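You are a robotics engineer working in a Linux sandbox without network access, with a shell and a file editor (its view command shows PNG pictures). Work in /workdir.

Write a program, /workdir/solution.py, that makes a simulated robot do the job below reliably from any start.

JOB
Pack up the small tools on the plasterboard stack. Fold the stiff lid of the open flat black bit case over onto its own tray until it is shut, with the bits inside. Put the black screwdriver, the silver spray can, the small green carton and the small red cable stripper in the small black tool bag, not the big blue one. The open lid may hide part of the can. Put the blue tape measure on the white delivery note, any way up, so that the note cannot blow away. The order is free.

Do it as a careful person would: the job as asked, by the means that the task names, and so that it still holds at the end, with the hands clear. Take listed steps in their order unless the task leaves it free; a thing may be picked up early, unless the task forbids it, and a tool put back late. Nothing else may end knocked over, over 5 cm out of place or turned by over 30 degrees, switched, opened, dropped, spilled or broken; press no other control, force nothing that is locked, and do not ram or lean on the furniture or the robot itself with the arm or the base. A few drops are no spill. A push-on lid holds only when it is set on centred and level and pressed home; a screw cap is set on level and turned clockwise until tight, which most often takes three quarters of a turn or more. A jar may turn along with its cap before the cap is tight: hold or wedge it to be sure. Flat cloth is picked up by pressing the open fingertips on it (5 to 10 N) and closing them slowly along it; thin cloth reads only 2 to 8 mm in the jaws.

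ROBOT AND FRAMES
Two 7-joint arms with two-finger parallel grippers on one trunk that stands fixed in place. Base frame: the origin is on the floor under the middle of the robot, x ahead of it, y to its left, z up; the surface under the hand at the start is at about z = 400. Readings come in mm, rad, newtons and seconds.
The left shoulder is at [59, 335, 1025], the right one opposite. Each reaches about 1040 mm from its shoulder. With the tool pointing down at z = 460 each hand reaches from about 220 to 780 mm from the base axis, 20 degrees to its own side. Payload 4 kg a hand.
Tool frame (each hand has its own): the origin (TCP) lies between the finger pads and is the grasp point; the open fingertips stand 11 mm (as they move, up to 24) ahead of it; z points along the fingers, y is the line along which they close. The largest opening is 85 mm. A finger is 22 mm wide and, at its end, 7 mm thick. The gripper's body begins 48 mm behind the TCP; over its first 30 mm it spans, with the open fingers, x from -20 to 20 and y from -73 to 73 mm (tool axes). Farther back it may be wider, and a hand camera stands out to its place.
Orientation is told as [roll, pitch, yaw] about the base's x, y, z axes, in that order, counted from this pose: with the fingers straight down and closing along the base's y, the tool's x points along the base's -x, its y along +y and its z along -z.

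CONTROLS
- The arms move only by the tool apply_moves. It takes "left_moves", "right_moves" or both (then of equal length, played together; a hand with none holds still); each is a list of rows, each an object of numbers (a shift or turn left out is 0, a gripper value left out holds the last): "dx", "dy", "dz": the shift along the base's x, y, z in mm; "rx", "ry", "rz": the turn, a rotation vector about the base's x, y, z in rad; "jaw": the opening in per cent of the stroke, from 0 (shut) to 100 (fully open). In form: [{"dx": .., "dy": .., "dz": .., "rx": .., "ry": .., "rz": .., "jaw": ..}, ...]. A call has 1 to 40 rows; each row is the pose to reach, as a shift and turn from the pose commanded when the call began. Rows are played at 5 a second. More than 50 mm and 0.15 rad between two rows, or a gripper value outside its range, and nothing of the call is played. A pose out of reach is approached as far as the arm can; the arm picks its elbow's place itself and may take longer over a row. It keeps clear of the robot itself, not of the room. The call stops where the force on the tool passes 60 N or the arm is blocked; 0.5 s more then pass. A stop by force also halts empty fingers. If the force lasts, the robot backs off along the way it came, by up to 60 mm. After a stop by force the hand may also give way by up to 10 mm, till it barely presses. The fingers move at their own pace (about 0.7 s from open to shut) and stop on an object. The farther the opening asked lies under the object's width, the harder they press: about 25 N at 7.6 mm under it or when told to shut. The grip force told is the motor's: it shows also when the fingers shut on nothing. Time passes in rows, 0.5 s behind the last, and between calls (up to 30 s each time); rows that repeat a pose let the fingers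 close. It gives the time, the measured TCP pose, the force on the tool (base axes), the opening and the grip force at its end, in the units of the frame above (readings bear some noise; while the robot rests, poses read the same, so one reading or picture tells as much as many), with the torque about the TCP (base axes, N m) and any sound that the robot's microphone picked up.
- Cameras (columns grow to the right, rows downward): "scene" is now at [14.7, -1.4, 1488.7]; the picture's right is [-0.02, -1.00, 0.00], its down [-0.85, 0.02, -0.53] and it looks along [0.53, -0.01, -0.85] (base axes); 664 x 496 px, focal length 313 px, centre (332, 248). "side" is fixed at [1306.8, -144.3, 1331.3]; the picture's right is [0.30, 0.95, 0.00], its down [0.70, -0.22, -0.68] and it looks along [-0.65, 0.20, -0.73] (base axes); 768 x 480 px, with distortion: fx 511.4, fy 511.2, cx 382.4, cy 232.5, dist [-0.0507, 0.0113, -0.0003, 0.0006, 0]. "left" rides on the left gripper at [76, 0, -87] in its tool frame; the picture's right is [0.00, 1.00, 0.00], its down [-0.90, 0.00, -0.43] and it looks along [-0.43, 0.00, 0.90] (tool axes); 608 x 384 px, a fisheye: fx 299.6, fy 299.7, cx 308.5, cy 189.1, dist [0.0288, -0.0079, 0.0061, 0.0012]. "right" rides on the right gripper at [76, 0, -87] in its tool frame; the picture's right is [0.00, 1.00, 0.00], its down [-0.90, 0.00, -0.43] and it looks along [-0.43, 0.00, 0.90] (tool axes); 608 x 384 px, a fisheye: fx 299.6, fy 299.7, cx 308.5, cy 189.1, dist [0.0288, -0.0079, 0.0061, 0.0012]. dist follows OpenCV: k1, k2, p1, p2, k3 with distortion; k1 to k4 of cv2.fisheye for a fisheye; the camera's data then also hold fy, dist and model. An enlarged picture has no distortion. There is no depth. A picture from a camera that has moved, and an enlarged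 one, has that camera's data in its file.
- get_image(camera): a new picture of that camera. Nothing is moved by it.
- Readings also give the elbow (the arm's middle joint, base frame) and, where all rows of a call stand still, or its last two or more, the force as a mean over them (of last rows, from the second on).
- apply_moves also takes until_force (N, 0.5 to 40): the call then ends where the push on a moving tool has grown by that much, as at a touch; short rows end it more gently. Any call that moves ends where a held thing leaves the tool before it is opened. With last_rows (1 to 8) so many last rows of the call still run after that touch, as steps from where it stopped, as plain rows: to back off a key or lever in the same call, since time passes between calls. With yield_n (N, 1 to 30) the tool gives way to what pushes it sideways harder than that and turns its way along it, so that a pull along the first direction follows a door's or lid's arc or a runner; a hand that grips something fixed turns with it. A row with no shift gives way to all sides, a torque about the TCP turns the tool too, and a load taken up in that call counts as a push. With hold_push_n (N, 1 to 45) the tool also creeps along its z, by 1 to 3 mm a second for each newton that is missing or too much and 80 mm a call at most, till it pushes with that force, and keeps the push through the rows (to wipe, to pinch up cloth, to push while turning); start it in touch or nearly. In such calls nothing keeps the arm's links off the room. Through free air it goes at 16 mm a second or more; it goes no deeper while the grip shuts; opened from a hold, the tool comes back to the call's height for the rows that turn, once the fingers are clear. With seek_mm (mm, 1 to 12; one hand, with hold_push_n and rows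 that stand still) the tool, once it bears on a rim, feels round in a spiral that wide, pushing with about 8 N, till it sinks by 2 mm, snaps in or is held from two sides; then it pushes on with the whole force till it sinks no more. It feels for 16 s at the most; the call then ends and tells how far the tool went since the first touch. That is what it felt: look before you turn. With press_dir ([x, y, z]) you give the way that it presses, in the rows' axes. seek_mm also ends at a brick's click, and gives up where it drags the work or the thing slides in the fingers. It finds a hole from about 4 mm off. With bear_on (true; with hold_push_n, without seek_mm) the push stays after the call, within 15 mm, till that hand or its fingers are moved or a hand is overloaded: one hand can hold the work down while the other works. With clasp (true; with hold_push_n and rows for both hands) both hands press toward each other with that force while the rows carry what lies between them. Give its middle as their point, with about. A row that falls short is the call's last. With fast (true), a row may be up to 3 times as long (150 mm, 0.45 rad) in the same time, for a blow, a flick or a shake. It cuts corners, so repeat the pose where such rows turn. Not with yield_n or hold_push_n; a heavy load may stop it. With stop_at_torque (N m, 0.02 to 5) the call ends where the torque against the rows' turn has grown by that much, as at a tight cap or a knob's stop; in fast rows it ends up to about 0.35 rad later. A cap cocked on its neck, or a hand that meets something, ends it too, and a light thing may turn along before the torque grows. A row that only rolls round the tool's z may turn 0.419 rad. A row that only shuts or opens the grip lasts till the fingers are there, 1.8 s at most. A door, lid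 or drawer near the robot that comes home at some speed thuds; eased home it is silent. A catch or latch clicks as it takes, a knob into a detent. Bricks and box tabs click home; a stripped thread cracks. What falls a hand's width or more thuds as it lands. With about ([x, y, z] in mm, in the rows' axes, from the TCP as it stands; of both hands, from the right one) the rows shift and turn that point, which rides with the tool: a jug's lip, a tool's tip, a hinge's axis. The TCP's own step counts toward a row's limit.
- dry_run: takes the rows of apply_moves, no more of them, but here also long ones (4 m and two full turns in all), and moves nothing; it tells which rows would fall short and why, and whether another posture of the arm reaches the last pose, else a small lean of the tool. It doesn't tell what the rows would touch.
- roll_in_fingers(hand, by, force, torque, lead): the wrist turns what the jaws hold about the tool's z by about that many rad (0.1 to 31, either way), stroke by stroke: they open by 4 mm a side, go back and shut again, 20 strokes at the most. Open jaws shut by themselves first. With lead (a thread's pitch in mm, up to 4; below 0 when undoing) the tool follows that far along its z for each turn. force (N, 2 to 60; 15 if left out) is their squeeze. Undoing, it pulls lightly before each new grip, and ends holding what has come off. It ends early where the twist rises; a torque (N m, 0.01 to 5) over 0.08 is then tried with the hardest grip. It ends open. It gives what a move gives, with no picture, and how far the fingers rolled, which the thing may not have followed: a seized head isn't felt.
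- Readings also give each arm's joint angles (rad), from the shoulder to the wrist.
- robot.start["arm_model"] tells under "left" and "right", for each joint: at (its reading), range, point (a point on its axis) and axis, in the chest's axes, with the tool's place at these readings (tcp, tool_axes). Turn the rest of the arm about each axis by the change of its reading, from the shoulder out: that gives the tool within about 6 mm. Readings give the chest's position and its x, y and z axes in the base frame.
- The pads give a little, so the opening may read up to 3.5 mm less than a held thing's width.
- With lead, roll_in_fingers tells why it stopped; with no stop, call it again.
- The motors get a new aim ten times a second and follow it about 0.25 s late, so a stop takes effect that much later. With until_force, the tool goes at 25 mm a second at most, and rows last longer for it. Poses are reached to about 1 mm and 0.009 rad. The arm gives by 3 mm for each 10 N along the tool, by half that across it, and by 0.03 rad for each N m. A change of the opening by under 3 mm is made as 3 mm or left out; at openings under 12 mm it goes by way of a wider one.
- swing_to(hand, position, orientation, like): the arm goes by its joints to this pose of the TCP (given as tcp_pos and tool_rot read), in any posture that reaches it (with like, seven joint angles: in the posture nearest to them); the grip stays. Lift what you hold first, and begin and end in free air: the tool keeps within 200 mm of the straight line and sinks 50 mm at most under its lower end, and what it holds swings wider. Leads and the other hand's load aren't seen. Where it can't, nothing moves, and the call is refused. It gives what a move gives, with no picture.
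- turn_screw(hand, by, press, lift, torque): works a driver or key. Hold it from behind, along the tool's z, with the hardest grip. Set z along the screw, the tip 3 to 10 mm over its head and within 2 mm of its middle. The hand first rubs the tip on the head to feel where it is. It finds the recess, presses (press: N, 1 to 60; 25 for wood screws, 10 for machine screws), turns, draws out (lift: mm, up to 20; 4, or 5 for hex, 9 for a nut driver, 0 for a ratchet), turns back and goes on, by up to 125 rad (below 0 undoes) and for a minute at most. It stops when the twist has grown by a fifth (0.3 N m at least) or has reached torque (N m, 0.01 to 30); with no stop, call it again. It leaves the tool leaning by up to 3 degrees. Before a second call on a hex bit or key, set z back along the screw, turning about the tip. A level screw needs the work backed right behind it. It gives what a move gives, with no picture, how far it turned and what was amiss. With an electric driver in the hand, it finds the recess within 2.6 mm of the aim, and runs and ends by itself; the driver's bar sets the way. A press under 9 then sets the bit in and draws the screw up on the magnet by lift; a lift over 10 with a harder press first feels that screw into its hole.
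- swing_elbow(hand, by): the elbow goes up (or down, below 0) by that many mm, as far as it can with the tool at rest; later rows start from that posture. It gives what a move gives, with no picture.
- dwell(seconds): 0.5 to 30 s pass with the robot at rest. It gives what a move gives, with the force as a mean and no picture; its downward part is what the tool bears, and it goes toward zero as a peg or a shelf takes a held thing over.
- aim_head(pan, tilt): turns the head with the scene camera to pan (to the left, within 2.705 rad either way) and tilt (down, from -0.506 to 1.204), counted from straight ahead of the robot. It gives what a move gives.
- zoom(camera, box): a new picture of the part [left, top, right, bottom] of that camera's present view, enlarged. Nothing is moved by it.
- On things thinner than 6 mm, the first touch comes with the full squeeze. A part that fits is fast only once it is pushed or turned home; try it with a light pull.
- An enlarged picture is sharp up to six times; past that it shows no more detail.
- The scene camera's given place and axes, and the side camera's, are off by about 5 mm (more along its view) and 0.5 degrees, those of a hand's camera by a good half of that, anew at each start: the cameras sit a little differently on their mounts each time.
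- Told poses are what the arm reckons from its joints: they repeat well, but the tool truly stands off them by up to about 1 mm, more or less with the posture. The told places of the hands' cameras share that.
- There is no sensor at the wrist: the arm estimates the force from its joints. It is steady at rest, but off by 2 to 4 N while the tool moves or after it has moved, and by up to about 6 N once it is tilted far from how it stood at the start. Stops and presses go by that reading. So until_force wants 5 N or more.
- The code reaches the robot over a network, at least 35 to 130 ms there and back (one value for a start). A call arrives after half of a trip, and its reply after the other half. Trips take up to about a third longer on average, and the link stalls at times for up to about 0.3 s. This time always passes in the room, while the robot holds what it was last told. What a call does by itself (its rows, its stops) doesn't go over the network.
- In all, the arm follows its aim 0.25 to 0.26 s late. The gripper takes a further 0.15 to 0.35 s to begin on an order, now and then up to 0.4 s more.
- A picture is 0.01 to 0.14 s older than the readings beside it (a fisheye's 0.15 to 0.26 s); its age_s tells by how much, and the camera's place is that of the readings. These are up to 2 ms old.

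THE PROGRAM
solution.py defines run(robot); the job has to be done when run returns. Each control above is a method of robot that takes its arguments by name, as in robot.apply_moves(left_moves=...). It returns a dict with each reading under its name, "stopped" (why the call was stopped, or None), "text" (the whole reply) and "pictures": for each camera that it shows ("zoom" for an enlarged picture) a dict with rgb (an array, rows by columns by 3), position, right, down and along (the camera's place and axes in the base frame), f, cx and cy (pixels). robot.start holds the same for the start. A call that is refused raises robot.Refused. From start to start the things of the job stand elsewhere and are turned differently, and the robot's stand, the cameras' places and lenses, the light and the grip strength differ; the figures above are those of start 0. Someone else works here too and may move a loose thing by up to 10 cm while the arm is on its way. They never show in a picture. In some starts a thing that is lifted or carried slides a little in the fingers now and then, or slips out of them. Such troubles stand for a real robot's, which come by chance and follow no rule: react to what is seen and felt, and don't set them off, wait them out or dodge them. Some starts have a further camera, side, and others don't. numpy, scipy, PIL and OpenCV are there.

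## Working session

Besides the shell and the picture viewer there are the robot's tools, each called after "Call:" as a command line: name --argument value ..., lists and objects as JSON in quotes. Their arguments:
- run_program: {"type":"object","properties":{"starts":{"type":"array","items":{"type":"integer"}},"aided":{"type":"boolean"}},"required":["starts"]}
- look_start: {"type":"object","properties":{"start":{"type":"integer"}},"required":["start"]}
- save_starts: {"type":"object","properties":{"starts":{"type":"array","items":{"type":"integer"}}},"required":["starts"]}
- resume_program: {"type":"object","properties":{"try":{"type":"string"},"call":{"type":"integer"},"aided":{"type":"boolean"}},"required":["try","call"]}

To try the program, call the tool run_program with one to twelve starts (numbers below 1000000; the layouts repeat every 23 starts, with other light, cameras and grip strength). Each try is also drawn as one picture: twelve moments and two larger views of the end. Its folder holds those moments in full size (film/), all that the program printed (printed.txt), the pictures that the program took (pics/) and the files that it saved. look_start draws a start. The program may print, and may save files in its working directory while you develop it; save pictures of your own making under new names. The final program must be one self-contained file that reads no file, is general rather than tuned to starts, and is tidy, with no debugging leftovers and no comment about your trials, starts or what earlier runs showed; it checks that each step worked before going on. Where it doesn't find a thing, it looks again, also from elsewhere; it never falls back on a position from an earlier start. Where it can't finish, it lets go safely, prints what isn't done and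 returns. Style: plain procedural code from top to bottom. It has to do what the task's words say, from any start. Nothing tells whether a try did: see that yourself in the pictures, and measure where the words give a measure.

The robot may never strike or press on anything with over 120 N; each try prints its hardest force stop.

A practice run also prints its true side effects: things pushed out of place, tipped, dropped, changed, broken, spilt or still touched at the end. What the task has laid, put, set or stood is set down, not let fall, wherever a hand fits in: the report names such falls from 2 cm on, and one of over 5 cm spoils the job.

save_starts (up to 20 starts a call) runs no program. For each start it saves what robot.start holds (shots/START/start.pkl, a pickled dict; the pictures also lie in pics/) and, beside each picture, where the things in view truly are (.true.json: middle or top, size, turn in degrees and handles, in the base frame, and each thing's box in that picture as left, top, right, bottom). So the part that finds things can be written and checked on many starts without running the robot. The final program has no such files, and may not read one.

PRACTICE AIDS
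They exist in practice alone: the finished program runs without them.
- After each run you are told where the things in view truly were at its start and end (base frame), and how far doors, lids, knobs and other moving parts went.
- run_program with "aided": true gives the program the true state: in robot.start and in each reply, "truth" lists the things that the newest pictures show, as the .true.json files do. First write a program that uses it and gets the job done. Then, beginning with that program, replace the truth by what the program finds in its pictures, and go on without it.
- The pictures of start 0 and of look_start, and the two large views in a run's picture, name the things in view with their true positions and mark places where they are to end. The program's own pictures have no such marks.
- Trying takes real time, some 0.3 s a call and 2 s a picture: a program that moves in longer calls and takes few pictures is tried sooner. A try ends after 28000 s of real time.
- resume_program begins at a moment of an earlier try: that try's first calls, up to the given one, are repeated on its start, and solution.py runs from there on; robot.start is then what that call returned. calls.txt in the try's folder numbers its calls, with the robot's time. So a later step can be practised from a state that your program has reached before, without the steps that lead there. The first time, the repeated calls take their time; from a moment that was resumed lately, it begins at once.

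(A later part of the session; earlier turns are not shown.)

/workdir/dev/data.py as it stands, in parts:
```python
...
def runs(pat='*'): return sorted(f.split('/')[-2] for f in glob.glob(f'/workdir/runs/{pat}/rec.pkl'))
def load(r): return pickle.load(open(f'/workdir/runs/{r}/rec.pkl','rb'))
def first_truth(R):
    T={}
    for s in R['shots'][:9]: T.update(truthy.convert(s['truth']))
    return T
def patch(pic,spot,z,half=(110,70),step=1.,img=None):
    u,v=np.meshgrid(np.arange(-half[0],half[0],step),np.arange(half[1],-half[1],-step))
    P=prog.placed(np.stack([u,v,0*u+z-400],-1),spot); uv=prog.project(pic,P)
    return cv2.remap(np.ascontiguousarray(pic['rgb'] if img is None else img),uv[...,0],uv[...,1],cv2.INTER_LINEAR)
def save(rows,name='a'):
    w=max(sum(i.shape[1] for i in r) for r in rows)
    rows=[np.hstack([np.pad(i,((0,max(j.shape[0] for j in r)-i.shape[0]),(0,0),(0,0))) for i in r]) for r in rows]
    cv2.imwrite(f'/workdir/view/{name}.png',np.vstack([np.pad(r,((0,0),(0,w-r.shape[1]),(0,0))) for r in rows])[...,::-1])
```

```bash
cd /workdir/dev; for f in wrap.py truthy.py ev.py data.py ov.py offplan.py sheet.py summ.sh ed.py build.py ../solution.py; do echo "=== $f"; cat $f; done
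```

```text
=== wrap.py
"dev hooks round prog: log, picture records, optional truth-backed find"
import sys, pickle, time, functools, traceback, numpy as np
sys.path.insert(0,'/workdir/dev')
import prog, truthy
np.set_printoptions(suppress=True,precision=2,linewidth=200)
def run(robot,use_truth=False,entry=None):
    logf=open('log.txt','w'); log=functools.partial(print,file=logf,flush=True)
    S=dict(truth=None,depth=0,t=0,n=0); shots=[]; finds=[]
    class Spy:
        start=robot.start; Refused=robot.Refused
        def __getattr__(s,k):
            def f(**kw):
                S['n']+=1
                try: r=getattr(robot,k)(**kw)
                except robot.Refused as e: log('   '*S['depth'],'REFUSED',k,e); raise
                S['t']=r.get('time_s',S['t'])
                if r['pictures']: S['truth']=r.get('truth')
                if k=='dry_run':
                    if 'short' in r['text']: log('   '*S['depth'],'dry:',r['text'][:170])
                elif k in('apply_moves','swing_to'):
                    h=kw.get('hand') or ('left' if 'left_moves' in kw else 'right')
                    extra=[l[:110] for l in r['text'].split('\n') if not l.startswith(('left_','right_','chest','head','time_s','left joints','right joints'))]
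                    log('   '*S['depth'],f"#{S['n']} {r['time_s']:.0f}s {k[:5]} {h} n={len(kw.get(h+'_moves',[]))}",np.round(r[h+'_tcp_pos']).tolist(),'w',r[h+'_gripper_width'],r[h+'_gripper_force'],'F',r[h+'_wrist_force'],'J',np.round(r[h+'_joint angles'],1).tolist(),*extra)
                return r
            return f
    prep=prog.prepare
    def prepare(picture,balls,centre):
        v=prep(picture,balls,centre); v['id']=len(shots); v['truth']=S['truth']
        shots.append(dict(picture=picture,balls=balls,centre=centre,truth=S['truth'],t=S['t'])); return v
    prog.prepare=prepare
    find=prog.find
    def find2(job,name,views,near=None):
        T={}
        for v in views: T.update(truthy.convert(v['truth']))
        if 'bag' in T and 'fix' not in S: S['fix']=truthy.fixtures(T['bag']['spot'])
        T.update(S.get('fix',{})); t=T.get(name)
        if t and name not in('bag','big bag','case','note','spool') and t['raw'].get('foot_top_z',[400])[0]>412: t=None
        t0=time.process_time()
        if use_truth:
            r=t and {k:t[k] for k in('name','rest','spot')}
            if r and near and name in('bag','note','carton','tape','stripper') and abs(prog.wrap(r['spot'][2]-near['spot'][2]))>np.pi/2: r['spot'][2]+=np.pi
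        else: r=find(job,name,views,near)
        finds.append(dict(name=name,views=[v['id'] for v in views],near=near,found=r,truth=t,things=dict(job['things'])))
        log('   '*S['depth'],'find',name,[v['id'] for v in views],r and (r['spot'],r['rest'],round(r.get('score',0),2)),'true',t and (t['spot'],t['rest']),f'{time.process_time()-t0:.1f}s')
        return r
    prog.find=find2
    def trace(n,show=lambda r:r):
        f=getattr(prog,n,None)
        if f is None: return
        def g(job,*a,**k):
            log('   '*S['depth'],'>',n,*[x for x in a if isinstance(x,str)]); S['depth']+=1; t0=time.process_time()
            r=f(job,*a,**k); S['depth']-=1; log('   '*S['depth'],'<',n,show(r),f'cpu {time.process_time()-t0:.1f}'); return r
        setattr(prog,n,g)
    for n in 'survey locate shut_case deliver take put_on_table put_in_bag give_up_load touch_down'.split(): trace(n)
    trace('choose_plan',lambda p:p and (p['hand'],round(float(p['cost']),1),p['hold'],None if p['relay'] is None else p['relay'][0]))
    trace('carry_over')
    try: (entry or prog.run)(Spy())
    except Exception: log(traceback.format_exc()); raise
    finally: pickle.dump(dict(shots=shots,finds=finds),open('rec.pkl','wb'))
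=== truthy.py
import numpy as np
NAMES={'panel pins box':'carton','cable stripper':'stripper','flat screwdriver':'screwdriver','silicone spray can':'can','tape measure':'tape','delivery note':'note','bit case lid':'case','small tool bag':'bag'}
LID=(100,110,88,70,45,20,0)
def convert(truth):
    out={}
    for t in truth or []:
        n=NAMES.get(t['name'])
        if not n: continue
        rest=0
        if n=='case':
            a=np.array(t['axis']); y=np.arctan2(a[0],-a[1]); c=np.array(t['pivot'][:2])+57*np.array([np.cos(y),np.sin(y)]); spot=[*c,y]; rest=int(np.argmin(np.abs(np.array(LID)-t['now'])))
        elif n=='note':
            c=np.array(t['own_corners']); d=c[2]-c[1]; spot=[*t['centre'][:2],np.arctan2(d[1],d[0])]
        else:
            y=np.radians(t['yaw'])-(np.pi/2 if n=='can' else 0); spot=[*(t.get('centre') or t['top'])[:2],y]
            if n in('tape','carton') and 'foot_top_z' in t:
                h=t['foot_top_z'][1]-t['foot_top_z'][0]; rest=int(np.argmin(np.abs(np.array([67,32] if n=='tape' else [40,50,70])-h)))
        out[n]=dict(name=n,rest=rest,spot=np.array(spot,float),raw=t)
    return out
def fixtures(bag):
    "blue bag and spool from the (unmoved) black bag"
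    r=bag[2]-np.radians(6); c,s=np.cos(r),np.sin(r); f=lambda x,y,a:np.array([bag[0]+c*(x-302)-s*(y-707),bag[1]+s*(x-302)+c*(y-707),a+r])
    return {'spool':dict(name='spool',rest=0,spot=f(683,451,0)),'big bag':dict(name='big bag',rest=0,spot=f(962,175,np.radians(94)))}
=== ev.py
"ev.py survey|near names [run pattern]"
from data import *
import time,multiprocessing as mp,os
cv2.setNumThreads(1)
SYM=dict(carton=np.pi,stripper=np.pi,tape=np.pi,note=np.pi,bag=np.pi,spool=1e-9); SYM['big bag']=np.pi
def err(t,T):
    if t is None or T is None: return None
    d=prog.turned(np.r_[t['spot'][:2]-T['spot'][:2],0],-T['spot'][2]); p=SYM.get(t['name'],2*np.pi)
    return np.r_[d[:2],np.degrees((t['spot'][2]-T['spot'][2]+p/2)%p-p/2),t['rest']-T['rest']]
def one(a):
    r,mode,names=a; R=load(r); V={}; out=[]
    def view(i):
        if i not in V: s=R['shots'][i]; V[i]=prog.prepare(s['picture'],s['balls'],s['centre'])
        return V[i]
    hand=lambda ids:[i for i in ids if R['shots'][i]['picture'].get('model')=='fisheye']
    job=dict(centre=R['shots'][0]['centre'],things={})
    T=first_truth(R); T.update(truthy.fixtures(T['bag']['spot']))
    if mode=='survey':
        for n in prog.SEARCH:
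            if n in names or names==['all']:
                t0=time.process_time(); t=prog.find(job,n,[view(i) for i in hand(R['finds'][0]['views'])]); out.append((r,0,n,t,err(t,T.get(n)),time.process_time()-t0))
            if n in T: job['things'][n]=T[n]
    else:
        cnt={}
        for f in R['finds'][10:]:
            n=f['name']
            if (n in names or names==['all']) and f['truth'] and (f['near'] is None)==(mode=='again'):
                cnt[n]=cnt.get(n,0)+1
                if cnt[n]>5: continue
                job['things']={k:(T[k] if k in('big bag',) else v) for k,v in f['things'].items()}; near=f['near']
                if mode=='moved':
                    g=np.random.default_rng(f['views'][0]); near=dict(near,spot=near['spot']+np.r_[g.uniform(40,100)*prog.unit(g.uniform(0,7))[:2],g.normal(0,.15)])
                if mode=='absent':
                    job['things'][n+'2']=f['truth']
                t0=time.process_time(); t=prog.find(job,n,[view(i) for i in hand(f['views'])],near); out.append((r,f['views'][0],n,t,err(t,f['truth']),time.process_time()-t0))
            if len(V)>12: V.clear()
    return out
if __name__=='__main__':
    mode=sys.argv[1]; names=sys.argv[2].split(','); rs=runs(*sys.argv[3:])
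    with mp.Pool(2) as p: O=sum(p.map(one,[(r,mode,names) for r in rs],1),[])
    pickle.dump(O,open('/tmp/ev.pkl','wb'))
    for n in prog.SEARCH:
        o=[x for x in O if x[2]==n]
        if not o: continue
        lim=[25,15,6] if n=='big bag' else [9,7,8]
        good=[x for x in o if x[4] is not None and (np.abs(x[4][:3])<lim).all() and x[4][3]==0]; bad=[x for x in o if not any(x is g for g in good)]
        if good:
            E=np.array([x[4] for x in good]); S=np.array([x[3]['score'] for x in good])
            print(f"{n:11} {len(good)}/{len(o)} mean",E[:,:3].mean(0).round(1),'sd',E[:,:3].std(0).round(1),'score',np.percentile(S,[0,10,50]),f'cpu {np.mean([x[5] for x in o]):.1f}')
        if mode=='absent': print(n,'false scores',np.sort([x[3]['score'] for x in bad if x[3]])[::-1][:8],len(o)); continue
        for x in bad[:6]: print('    ',n,x[0],x[1],None if x[4] is None else x[4].round(),x[3] and round(float(x[3]['score']),2))
=== data.py
import glob,pickle,sys,numpy as np,cv2
sys.path.insert(0,'/workdir/dev')
import prog,truthy
np.set_printoptions(suppress=True,precision=2,linewidth=200)
def runs(pat='*'): return sorted(f.split('/')[-2] for f in glob.glob(f'/workdir/runs/{pat}/rec.pkl'))
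def load(r): return pickle.load(open(f'/workdir/runs/{r}/rec.pkl','rb'))
def first_truth(R):
    T={}
    for s in R['shots'][:9]: T.update(truthy.convert(s['truth']))
    return T
def patch(pic,spot,z,half=(110,70),step=1.,img=None):
    u,v=np.meshgrid(np.arange(-half[0],half[0],step),np.arange(half[1],-half[1],-step))
    P=prog.placed(np.stack([u,v,0*u+z-400],-1),spot); uv=prog.project(pic,P)
    return cv2.remap(np.ascontiguousarray(pic['rgb'] if img is None else img),uv[...,0],uv[...,1],cv2.INTER_LINEAR)
def save(rows,name='a'):
    w=max(sum(i.shape[1] for i in r) for r in rows)
    rows=[np.hstack([np.pad(i,((0,max(j.shape[0] for j in r)-i.shape[0]),(0,0),(0,0))) for i in r]) for r in rows]
    cv2.imwrite(f'/workdir/view/{name}.png',np.vstack([np.pad(r,((0,0),(0,w-r.shape[1]),(0,0))) for r in rows])[...,::-1])
=== ov.py
from data import *
from scipy.spatial import ConvexHull
def overlay(pic,parts,spot,col=(255,0,0),im=None,g=.6,sc=1):
    if im is None: im=cv2.resize(np.uint8(255*(pic['rgb']/255.)**g),None,fx=sc,fy=sc,interpolation=cv2.INTER_CUBIC)
    for p in parts:
        W=prog.placed(p,spot); H=ConvexHull(W); E=set()
        for i,(s,nb) in enumerate(zip(H.simplices,H.neighbors)):
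            for j in nb:
                if H.equations[i,:3]@H.equations[j,:3]<.999: E.add(tuple(sorted(set(s)&set(H.simplices[j]))))
        for a,b in E:
            L=np.linspace(W[a],W[b],12)
            if ((L-pic['position'])@pic['along']).min()>0: cv2.polylines(im,[np.int32((prog.project(pic,L)+.5)*sc*8)],False,col,1,cv2.LINE_AA,3)
    return im
from scipy.optimize import least_squares
def tri(obs,spot):
    f=lambda P:np.concatenate([prog.project(p,prog.placed(P,spot)).astype(float)-uv for p,uv in obs])
    r=least_squares(f,[10,10,100.],diff_step=1e-2,x_scale=10); return r.x.round(),np.abs(r.fun).max().round(1)
=== offplan.py
import sys,pickle,json,glob,time; sys.path.insert(0,'/workdir/dev')
from prog import *
import truthy
np.set_printoptions(suppress=True,precision=2,linewidth=200)
def job_for(s):
    start=pickle.load(open(f'/workdir/shots/{s}/start.pkl','rb')); T={}
    for f in glob.glob(f'/workdir/shots/{s}/pics/*.true.json'): T.update(truthy.convert(json.load(open(f))['things']))
    if 'bag' not in T: T['bag']=dict(name='bag',rest=0,spot=np.r_[T['can']['spot'][:2]+[-24,552],np.radians(-39)])
    T.update(truthy.fixtures(T['bag']['spot']))
    return {"robot": None, "read": dict(start), "things": T, "views": [], "parked": set(), "load": None,"packed":np.zeros((0,3)),"missed":[], "board": [t['spot'][:2] for t in T.values()],
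           "shoulder": {hand: np.add(start["chest position"], start["arm_model"][hand]["point"][1]) for hand in HANDS}}
if __name__=='__main__':
  for s in map(int,sys.argv[1:]):
    job=job_for(s); print('==',s,lid_strokes(job)[0][0],lid_strokes(job)[0][1][0]); job['things']['case']['rest']=6
    for n in ("tape", "screwdriver", "stripper", "carton", "can"):
        t0=time.time(); th=job['things'][n]; P=plans_for(job,th)
        if not P: print(n,'NONE'); continue
        p=P[0]; g=goal_poses(job,th,p)[0]; bag=job['things']['bag']['spot']; gr=hold_poses(p['hold'][None],th['spot'])[0]
        print(f"{n[:6]:6} {p['hand']:5} {p['cost']:.1f} n={len(P)}",p['hold'][[0,2,3,4]],'relay' if p['relay'] is not None else '',p['relay'][0] if p['relay'] is not None else np.r_[turned(g[:3]-bag*[1,1,0],-bag[2]),wrap(g[3]-bag[2]),g[4:]],(way_out(job,th,p['hold'],gr)[1]-gr)[:2].round(),f'{time.time()-t0:.1f}s')
        if n=='tape': th['spot']=job['things']['note']['spot']
        else: job['things'].pop(n)
=== sheet.py
import sys,pickle,numpy as np,cv2
# sheet.py run ids... [-s scale] [-g gamma]
a=sys.argv[1:]; sc=1; g=1; cols=3
while a[0].startswith('-'):
    k,v=a[:2]; a=a[2:]
    if k=='-s': sc=float(v)
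    if k=='-g': g=float(v)
    if k=='-c': cols=int(v)
ims=[]
for x in a:
    if not x.isdigit(): R=pickle.load(open(f'/workdir/runs/{x}/rec.pkl','rb')); nm=x; continue
    im=np.array(R['shots'][int(x)]['picture']['rgb']); im=(255*(im/255.)**g).astype(np.uint8)
    im=cv2.resize(im,(int(608*sc),int(608*sc*im.shape[0]/im.shape[1])),interpolation=cv2.INTER_AREA if sc<1 else cv2.INTER_CUBIC)
    cv2.putText(im,f'{nm} {x}',(4,14),0,.45,(255,255,0),1); ims.append(im)
h=max(i.shape[0] for i in ims); ims=[np.pad(i,((0,h-i.shape[0]),(0,0),(0,0))) for i in ims]
while len(ims)%cols: ims.append(ims[0]*0)
cv2.imwrite('/workdir/view/sheet.png',np.vstack([np.hstack(ims[i:i+cols]) for i in range(0,len(ims),cols)])[...,::-1])
=== summ.sh
for r in "$@"; do echo -n "$(basename $r)"; awk '/> deliver/{printf " | %s:",substr($3,1,4)} /< touch_down/{printf " %.0f",$3} /give_up_load None/{printf " GIVEUP"} /< take False/{printf " TAKEFAIL"} /> survey/{printf " S"} /< shut_case/{printf " case:%s",$3}' $r/log.txt; echo; done
=== ed.py
import re
def sub(f,a,b,cnt=1):
    f='/workdir/dev/'+f; s=open(f).read(); assert a in s,(f,a); open(f,'w').write(s.replace(a,b,cnt))
def func(f,name,new):
    f='/workdir/dev/'+f; s=open(f).read(); m=re.search(r'^def %s\(.*?(?=^\n\n|\Z)'%name,s,re.S|re.M); assert m,name
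    open(f,'w').write(s[:m.start()]+new.strip('\n')+'\n'+s[m.end():])
=== build.py
import glob
s=''.join(open(f).read() for f in sorted(glob.glob('/workdir/dev/p[0-9]_*.py')))
open('/workdir/dev/prog.py','w').write(s)
=== ../solution.py
import sys; sys.path.insert(0,'/workdir/dev')
import wrap
def run(robot): wrap.run(robot,use_truth=True)
```

View /workdir/start0/pics/000_scene.png

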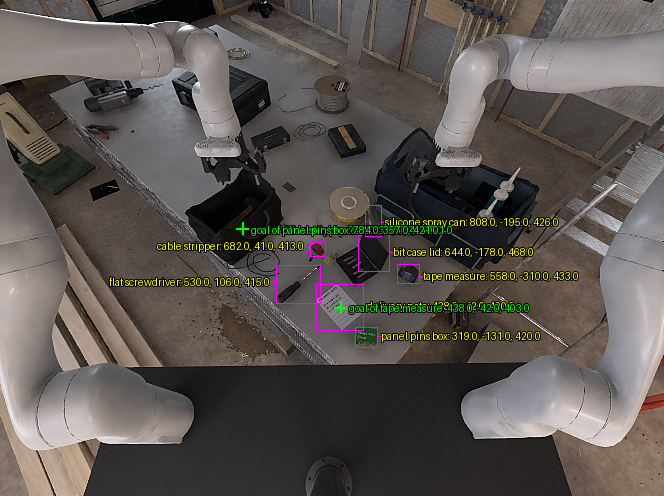

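```bash
cd /workdir/dev; python3 sheet.py -g .6 -c 2 011_start13 0 1 2 3; grep -n "find" ../runs/011_start13/log.txt | head -50
```

```text
9: find carton [0, 1, 2, 3, 5, 6, 7, 8] (array([ 438.  , -316.  ,    0.94]), 0, 0) true (array([ 438.  , -316.  ,    0.94]), 0) 0.0s
10: find stripper [0, 1, 2, 3, 5, 6, 7, 8] (array([740. , 121. ,  -0.8]), 0, 0) true (array([740. , 121. ,  -0.8]), 0) 0.0s
11: find screwdriver [0, 1, 2, 3, 5, 6, 7, 8] (array([508.  ,  94.  ,  -2.51]), 0, 0) true (array([508.  ,  94.  ,  -2.51]), 0) 0.0s
12: find can [0, 1, 2, 3, 5, 6, 7, 8] (array([ 843.  , -230.  ,   -2.98]), 0, 0) true (array([ 843.  , -230.  ,   -2.98]), 0) 0.0s
13: find tape [0, 1, 2, 3, 5, 6, 7, 8] (array([ 700.  , -370.  ,   -2.37]), 0, 0) true (array([ 700.  , -370.  ,   -2.37]), 0) 0.0s
14: find note [0, 1, 2, 3, 5, 6, 7, 8] (array([474.  , -78.  ,   0.69]), 0, 0) true (array([474.  , -78.  ,   0.69]), 0) 0.0s
15: find case [0, 1, 2, 3, 5, 6, 7, 8] (array([ 638.18, -150.05,    2.14]), 0, 0) true (array([ 638.18, -150.05,    2.14]), 0) 0.0s
16: find bag [0, 1, 2, 3, 5, 6, 7, 8] (array([819.  , 322.  ,  -0.68]), 0, 0) true (array([819.  , 322.  ,  -0.68]), 0) 0.0s
17: find big bag [0, 1, 2, 3, 5, 6, 7, 8] (array([ 909.51, -520.87,    0.86]), 0, 0) true (array([ 909.51, -520.87,    0.86]), 0) 0.0s
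18: find spool [0, 1, 2, 3, 5, 6, 7, 8] (array([ 907.39, -128.43,   -0.79]), 0, 0) true (array([ 907.39, -128.43,   -0.79]), 0) 0.0s
21:    find case [9] (array([ 638.18, -150.05,    2.14]), 0, 0) true (array([ 638.18, -150.05,    2.14]), 0) 0.0s
28:    find case [10] (array([ 638.78, -148.31,    2.15]), 6, 0) true (array([ 638.78, -148.31,    2.15]), 6) 0.0s
36:       find tape [11] (array([ 700.  , -370.  ,   -2.37]), 0, 0) true (array([ 700.  , -370.  ,   -2.37]), 0) 0.0s
40:       find tape [12] (array([ 700.  , -370.  ,   -2.37]), 0, 0) true (array([ 700.  , -370.  ,   -2.37]), 0) 0.0s
49:       find tape [13] (array([ 700.  , -370.  ,   -2.37]), 0, 0) true (array([ 700.  , -370.  ,   -2.37]), 0) 0.0s
53:       find tape [14] (array([ 700.  , -370.  ,   -2.37]), 0, 0) true (array([ 700.  , -370.  ,   -2.37]), 0) 0.0s
62:       find tape [15] (array([ 700.  , -370.  ,   -2.37]), 0, 0) true (array([ 700.  , -370.  ,   -2.37]), 0) 0.0s
66:       find tape [16] (array([ 700.  , -370.  ,   -2.37]), 0, 0) true (array([ 700.  , -370.  ,   -2.37]), 0) 0.0s
75:       find tape [17] (array([ 700.  , -370.  ,   -2.37]), 0, 0) true (array([ 700.  , -370.  ,   -2.37]), 0) 0.0s
79:       find tape [18] (array([ 700.  , -370.  ,   -2.37]), 0, 0) true (array([ 700.  , -370.  ,   -2.37]), 0) 0.0s
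88:       find tape [19] (array([ 700.  , -370.  ,   -2.37]), 0, 0) true (array([ 700.  , -370.  ,   -2.37]), 0) 0.0s
92:       find tape [20] (array([ 700.  , -370.  ,   -2.37]), 0, 0) true (array([ 700.  , -370.  ,   -2.37]), 0) 0.0s
101:       find tape [21] (array([ 700.  , -370.  ,   -2.37]), 0, 0) true (array([ 700.  , -370.  ,   -2.37]), 0) 0.0s
105:       find tape [22] (array([ 700.  , -370.  ,   -2.37]), 0, 0) true (array([ 700.  , -370.  ,   -2.37]), 0) 0.0s
122:       find tape [23] (array([475.  , -78.  ,  -1.36]), 0, 0) true (array([475.  , -78.  ,  -1.36]), 0) 0.0s
124:    find note [24] (array([473.  , -79.  ,   0.69]), 0, 0) true (array([473.  , -79.  ,   0.69]), 0) 0.0s
132:       find screwdriver [25] (array([508.  ,  94.  ,  -2.51]), 0, 0) true (array([508.  ,  94.  ,  -2.51]), 0) 0.0s
136:       find screwdriver [26] (array([508.  ,  94.  ,  -2.51]), 0, 0) true (array([508.  ,  94.  ,  -2.51]), 0) 0.0s
145:       find bag [27] (array([819.  , 322.  ,  -0.68]), 0, 0) true (array([819.  , 322.  ,  -0.68]), 0) 0.0s
175:       find stripper [28, 29, 30, 31, 33, 34, 35, 36] (array([740. , 121. ,  -0.8]), 0, 0) true (array([740. , 121. ,  -0.8]), 0) 0.0s
190:       find stripper [37, 38, 39, 40, 42, 43, 44, 45] (array([740. , 121. ,  -0.8]), 0, 0) true (array([740. , 121. ,  -0.8]), 0) 0.0s
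205:       find stripper [46, 47, 48, 49, 51, 52, 53, 54] (array([740. , 121. ,  -0.8]), 0, 0) true (array([740. , 121. ,  -0.8]), 0) 0.0s
220:       find stripper [55, 56, 57, 58, 60, 61, 62, 63] (array([740. , 121. ,  -0.8]), 0, 0) true (array([740. , 121. ,  -0.8]), 0) 0.0s
235:       find stripper [64, 65, 66, 67, 69, 70, 71, 72] (array([740. , 121. ,  -0.8]), 0, 0) true (array([740. , 121. ,  -0.8]), 0) 0.0s
250:       find stripper [73, 74, 75, 76, 78, 79, 80, 81] (array([740. , 121. ,  -0.8]), 0, 0) true (array([740. , 121. ,  -0.8]), 0) 0.0s
265:       find stripper [82, 83, 84, 85, 87, 88, 89, 90] (array([740. , 121. ,  -0.8]), 0, 0) true (array([740. , 121. ,  -0.8]), 0) 0.0s
277:       find can [91] (array([ 843.  , -230.  ,   -2.98]), 0, 0) true (array([ 843.  , -230.  ,   -2.98]), 0) 0.0s
281:       find can [92] (array([ 843.  , -230.  ,   -2.98]), 0, 0) true (array([ 843.  , -230.  ,   -2.98]), 0) 0.0s
298:       find can [93] (array([595.  ,  80.  ,  -1.57]), 0, 0) true (array([595.  ,  80.  ,  -1.57]), 0) 0.0s
305:       find can [94] (array([595.  ,  80.  ,  -1.57]), 0, 0) true (array([595.  ,  80.  ,  -1.57]), 0) 0.0s
309:       find can [95] (array([595.  ,  80.  ,  -1.57]), 0, 0) true (array([595.  ,  80.  ,  -1.57]), 0) 0.0s
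318:       find bag [96] (array([819.  , 322.  ,  -0.68]), 0, 0) true (array([819.  , 322.  ,  -0.68]), 0) 0.0s
349:       find carton [97] (array([ 438.  , -316.  ,    0.94]), 0, 0) true (array([ 438.  , -316.  ,    0.94]), 0) 0.0s
354:       find carton [98] (array([ 438.  , -316.  ,    0.94]), 0, 0) true (array([ 438.  , -316.  ,    0.94]), 0) 0.0s
372:       find carton [99] (array([558.  ,  79.  ,  -2.62]), 0, 0) true (array([558.  ,  79.  ,  -2.62]), 0) 0.0s
379:       find carton [100] (array([558.  ,  79.  ,  -2.62]), 0, 0) true (array([558.  ,  79.  ,  -2.62]), 0) 0.0s
383:       find carton [101] (array([558.  ,  79.  ,  -2.62]), 0, 0) true (array([558.  ,  79.  ,  -2.62]), 0) 0.0s
392:       find bag [102] (array([819.  , 321.  ,  -0.68]), 0, 0) true (array([819.  , 321.  ,  -0.68]), 0) 0.0s
```

View /workdir/view/sheet.png

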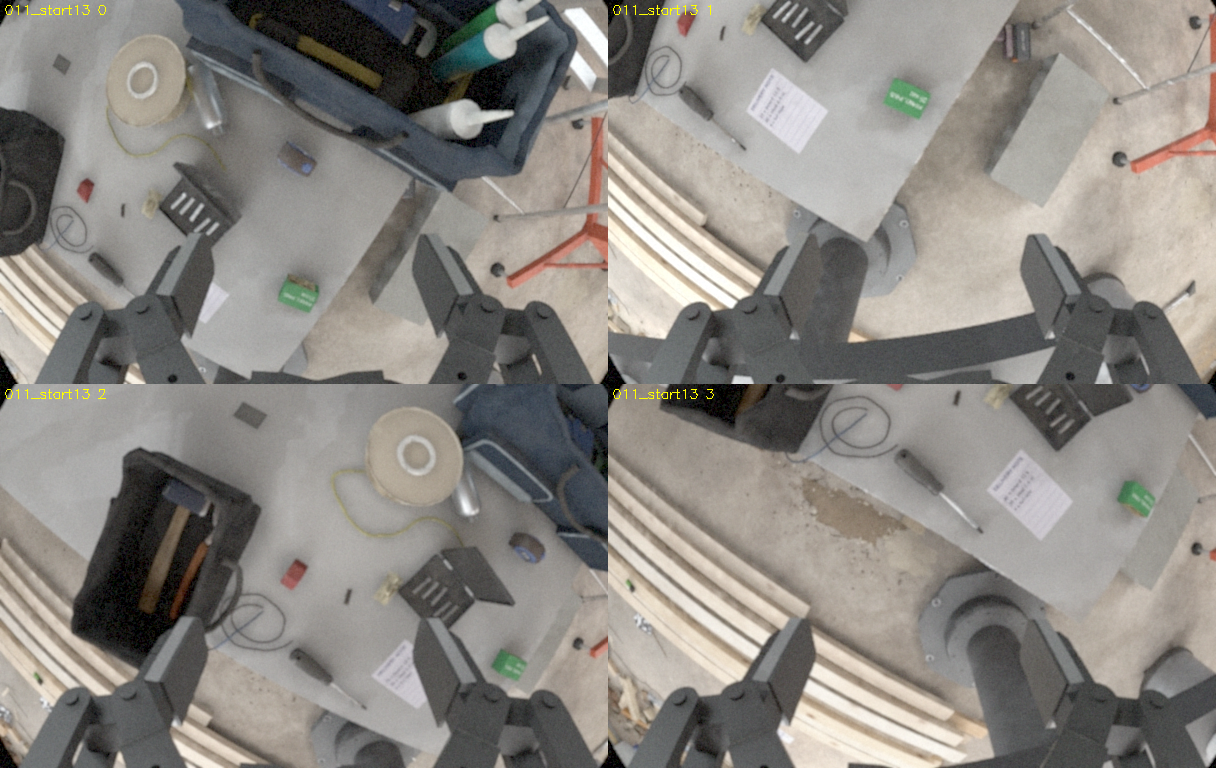

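```bash
cd /workdir/dev; cat > c1.py <<'E'
from data import *
rows=[]
for r in runs('01[01]*')[:7] if sys.argv[1]=='0' else runs('01[01]*')[7:]:
    R=load(r); T=first_truth(R); row=[]
    for i in (0,2):
        row.append(patch(R['shots'][i]['picture'],T['can']['spot'],426,(110,65)))
    for f in [f for f in R['finds'][10:] if f['name']=='can' and f['near'] and f['truth']][:5]:
        row.append(patch(R['shots'][f['views'][0]]['picture'],f['truth']['spot'],426,(110,65)))
    rows.append([np.uint8(255*(p/255.)**.7) for p in row])
save(rows)
E
python3 c1.py 0; cp ../view/a.png ../view/b.png; python3 c1.py 1
```

```text
(no output)
```

View /workdir/view/b.png

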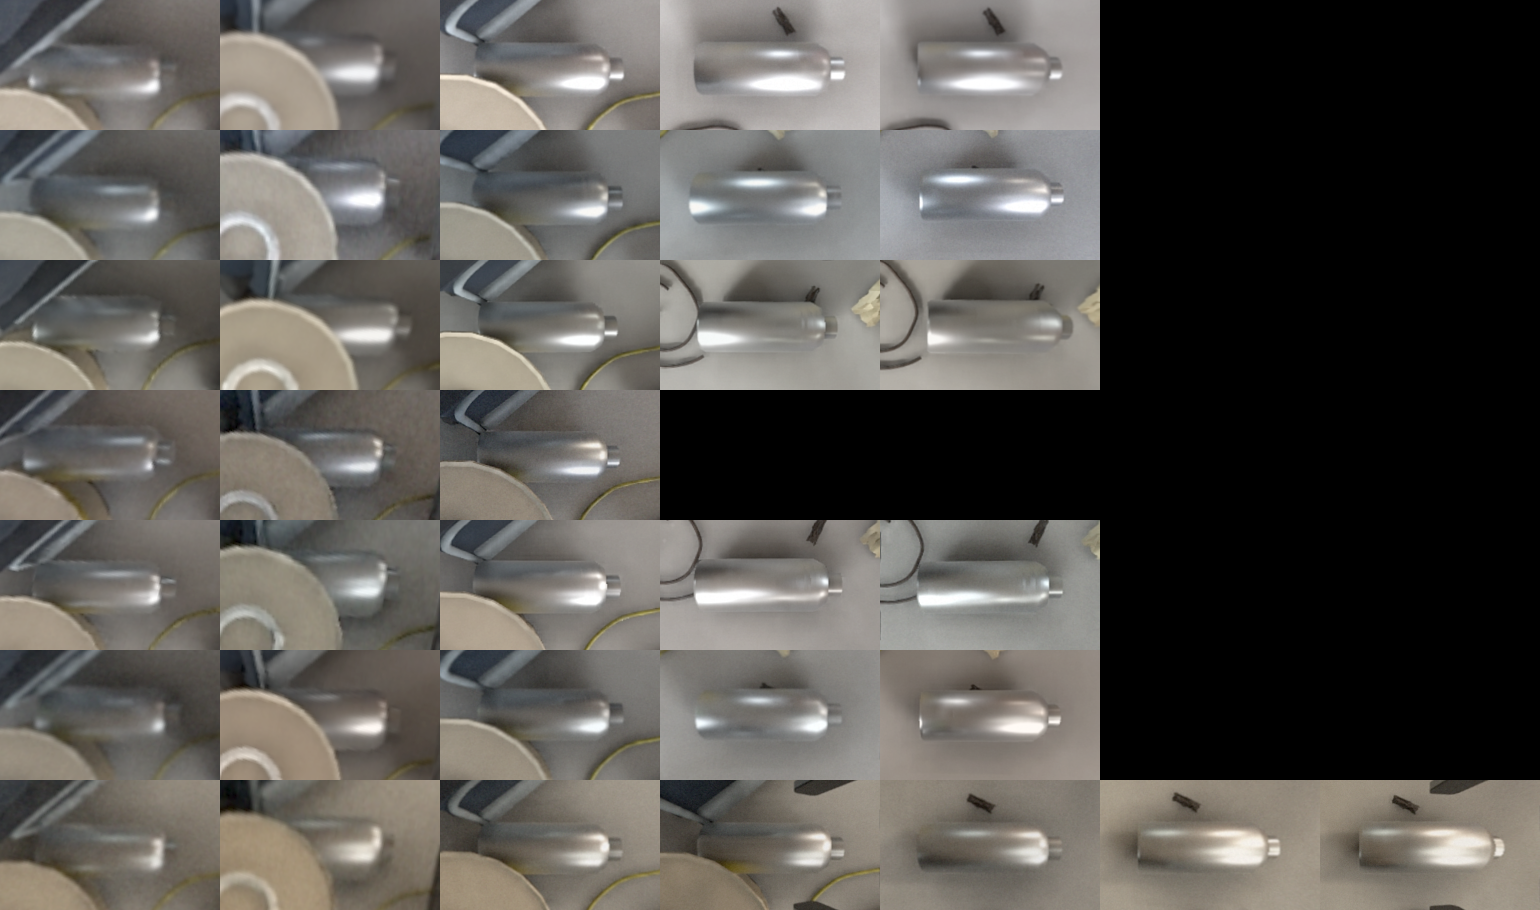

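View /workdir/view/a.png

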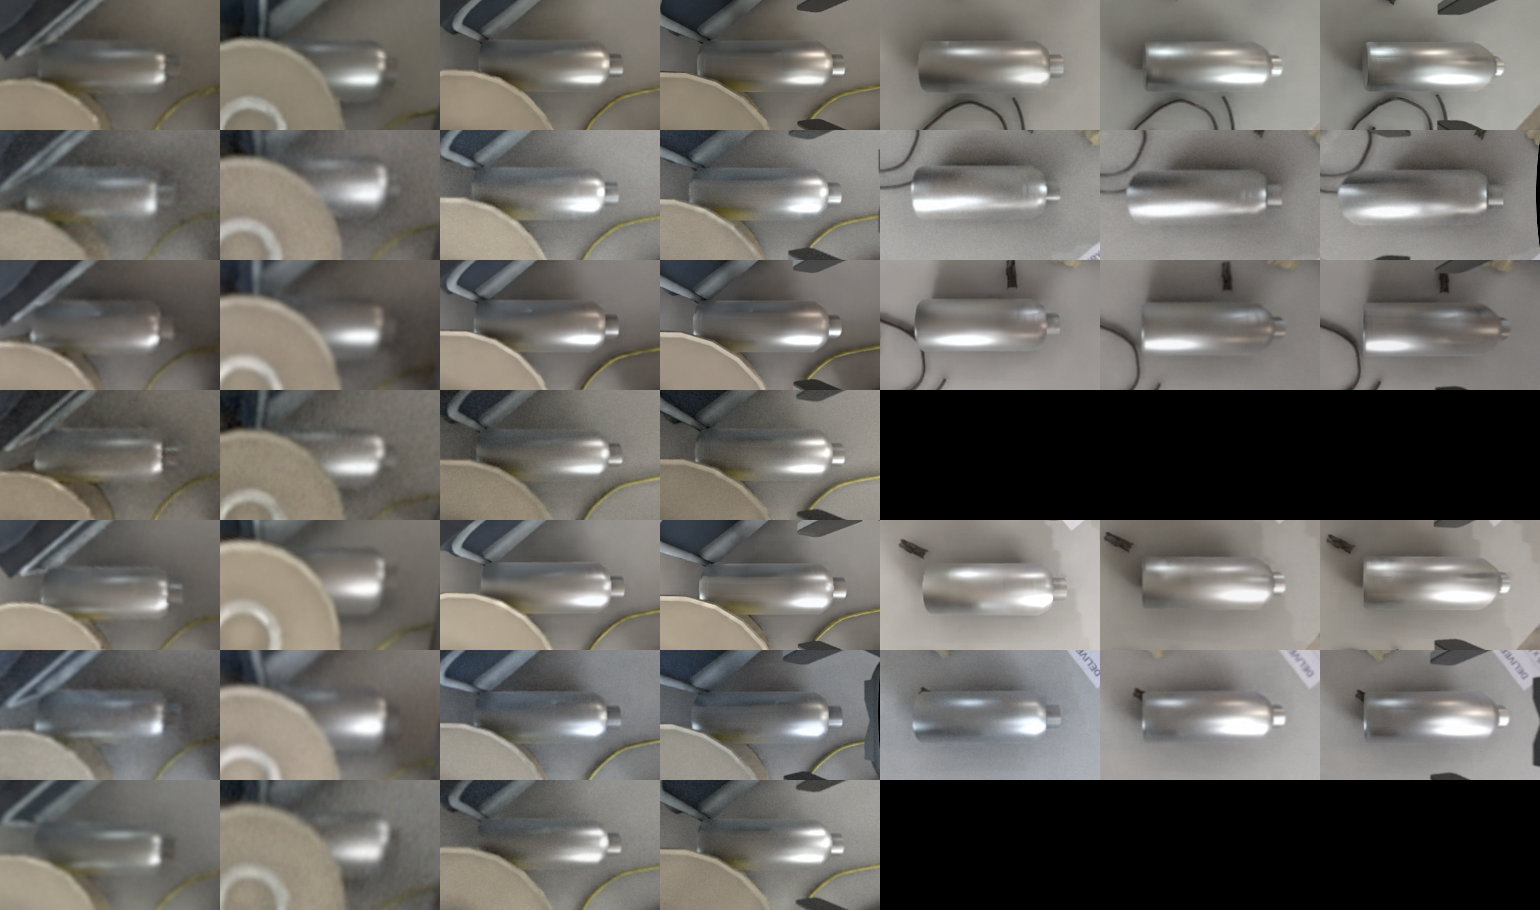

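```bash
cd /workdir/dev; python3 sheet.py -g .6 -c 2 011_start15 0 1 2 3; grep -h "click" ../runs/01*/log.txt | cut -c1-200 | head -16; sed -n 18,34p ../runs/011_start15/log.txt | cut -c1-220
```

```text
    #24 44s apply right n=14 [588.0, -91.0, 446.0] w 0.0 17.1 F [-2.6, 1.1, 1.3] J [0.6, 1.6, 0.4, 1.1, -0.8, 0.6, -1.0] heard: click stopped in row 10 (right hand): the force on the tool changed by a
    #24 46s apply right n=14 [659.0, -91.0, 445.0] w 0.0 32.2 F [-1.5, -0.8, 2.2] J [0.5, 1.6, 0.3, 1.0, -0.7, 0.4, -0.8] heard: click stopped in row 11 (right hand): the force on the tool changed by 
    #24 43s apply right n=14 [552.0, -126.0, 445.0] w 0.0 28.1 F [-0.2, 0.4, 2.2] J [0.5, 1.5, 0.2, 1.3, -0.5, 0.4, -1.0] heard: click stopped in row 10 (right hand): the force on the tool changed by 
    #24 42s apply left n=14 [529.0, 351.0, 446.0] w 0.0 15.1 F [-1.4, 1.2, 3.1] J [-0.1, 1.5, -0.1, 1.5, 0.6, 0.2, -0.3] heard: click stopped in row 10 (left hand): the force on the tool changed by as
    #24 44s apply right n=14 [624.0, -126.0, 446.0] w 0.0 16.7 F [-0.7, 0.7, 2.5] J [0.5, 1.6, 0.3, 0.9, -0.4, 0.6, -1.1] heard: click stopped in row 10 (right hand): the force on the tool changed by 
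    #24 46s apply right n=14 [659.0, -92.0, 445.0] w 0.0 27.6 F [-3.5, -0.2, 0.8] J [0.4, 1.6, 0.2, 1.0, -0.6, 0.4, -0.9] heard: click stopped in row 11 (right hand): the force on the tool changed by 
    #24 45s apply right n=14 [623.0, -126.0, 446.0] w 0.0 13.5 F [-1.0, -0.3, 1.7] J [0.5, 1.6, 0.3, 0.9, -0.4, 0.6, -1.1] heard: click stopped in row 11 (right hand): the force on the tool changed by
    #24 44s apply right n=14 [588.0, -160.0, 446.0] w 0.0 25.8 F [-1.3, 0.9, 3.0] J [0.4, 1.5, 0.2, 1.2, -0.5, 0.5, -1.0] heard: click stopped in row 10 (right hand): the force on the tool changed by 
    #24 45s apply right n=14 [624.0, -126.0, 446.0] w 0.0 32.3 F [-0.4, -0.5, 1.1] J [0.5, 1.6, 0.3, 1.0, -0.6, 0.7, -1.0] heard: click stopped in row 10 (right hand): the force on the tool changed by
    #24 45s apply right n=14 [588.0, -91.0, 446.0] w 0.0 19.1 F [0.5, -0.6, 1.4] J [0.6, 1.6, 0.3, 1.1, -0.6, 0.6, -1.0] heard: click stopped in row 10 (right hand): the force on the tool changed by a
    #24 45s apply right n=14 [624.0, -126.0, 446.0] w 0.0 24.6 F [0.5, -0.5, 2.2] J [0.5, 1.6, 0.3, 0.9, -0.5, 0.7, -1.1] heard: click stopped in row 11 (right hand): the force on the tool changed by 
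    #24 45s apply right n=14 [656.0, -93.0, 446.0] w 0.0 21.7 F [-1.6, -0.1, 3.2] J [0.4, 1.6, 0.0, 1.0, -0.2, 0.3, -1.2] heard: click stopped in row 10 (right hand): the force on the tool changed by 
    #24 43s apply left n=14 [530.0, 301.0, 446.0] w 0.0 27.4 F [-1.8, -0.5, 3.6] J [-0.1, 1.5, -0.2, 1.5, 1.0, 0.3, -0.7] heard: click stopped in row 9 (left hand): the force on the tool changed by as
 find spool [0, 1, 2, 3, 5, 6, 7, 8] (array([683., 501.,   0.]), 0, 0) true (array([683., 501.,   0.]), 0) 0.0s
 > shut_case
    #18 30s apply left n=17 [536.0, 289.0, 648.0] w 85.3 0.1 F [-1.7, 0.6, -1.8] J [-0.1, 1.2, -0.4, 1.5, 0.5, 0.8, -0.3]
    find case [9] (array([507.27, 294.94,   2.93]), 0, 0) true (array([507.27, 294.94,   2.93]), 0) 0.0s
    #21 33s apply left n=4 [627.0, 270.0, 646.0] w 0.0 28.9 F [-1.2, 0.7, 0.1] J [-0.1, 1.3, -0.4, 1.0, 0.5, 1.1, -0.2]
    #22 34s apply left n=4 [628.0, 269.0, 511.0] w 0.0 29.1 F [-1.2, 0.1, -1.3] J [-0.0, 1.6, -0.4, 0.9, 0.5, 1.0, -0.1]
    #23 40s apply left n=28 [483.0, 300.0, 456.0] w 0.0 29.6 F [-0.7, 1.1, 0.1] J [-0.1, 1.5, -0.2, 1.4, 0.6, 0.5, -0.3]
    #24 43s apply left n=14 [482.0, 300.0, 448.0] w 0.0 27.8 F [-3.3, 1.6, 2.8] J [-0.1, 1.5, -0.2, 1.4, 0.6, 0.5, -0.4] stopped in row 8 (left hand): the force on the tool changed by as much as was asked; the commanded 
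    #25 45s apply left n=14 [484.0, 299.0, 448.0] w 0.0 27.7 F [-1.9, 1.0, 3.9] J [-0.1, 1.5, -0.2, 1.4, 0.6, 0.5, -0.4] stopped in row 9 (left hand): the force on the tool changed by as much as was asked; the commanded 
    #26 47s apply left n=5 [482.0, 300.0, 599.0] w 0.0 29.3 F [-1.4, 1.1, -1.4] J [-0.1, 1.2, -0.3, 1.6, 0.5, 0.6, -0.3]
    #27 49s apply left n=1 [482.0, 300.0, 599.0] w 84.8 0.1 F [-1.4, 1.1, -1.3] J [-0.1, 1.2, -0.3, 1.6, 0.5, 0.6, -0.3]
    find case [10] (array([441.13, 311.43,   2.87]), 6, 0) true (array([441.13, 311.43,   2.87]), 6) 0.0s
 < shut_case True cpu 0.7
 > deliver tape
    > take tape
       > choose_plan
       < choose_plan ('left', 0.1, array([ 3.29,  0.  , 54.05,  0.  , -0.35,  0.  ]), None) cpu 0.1
```

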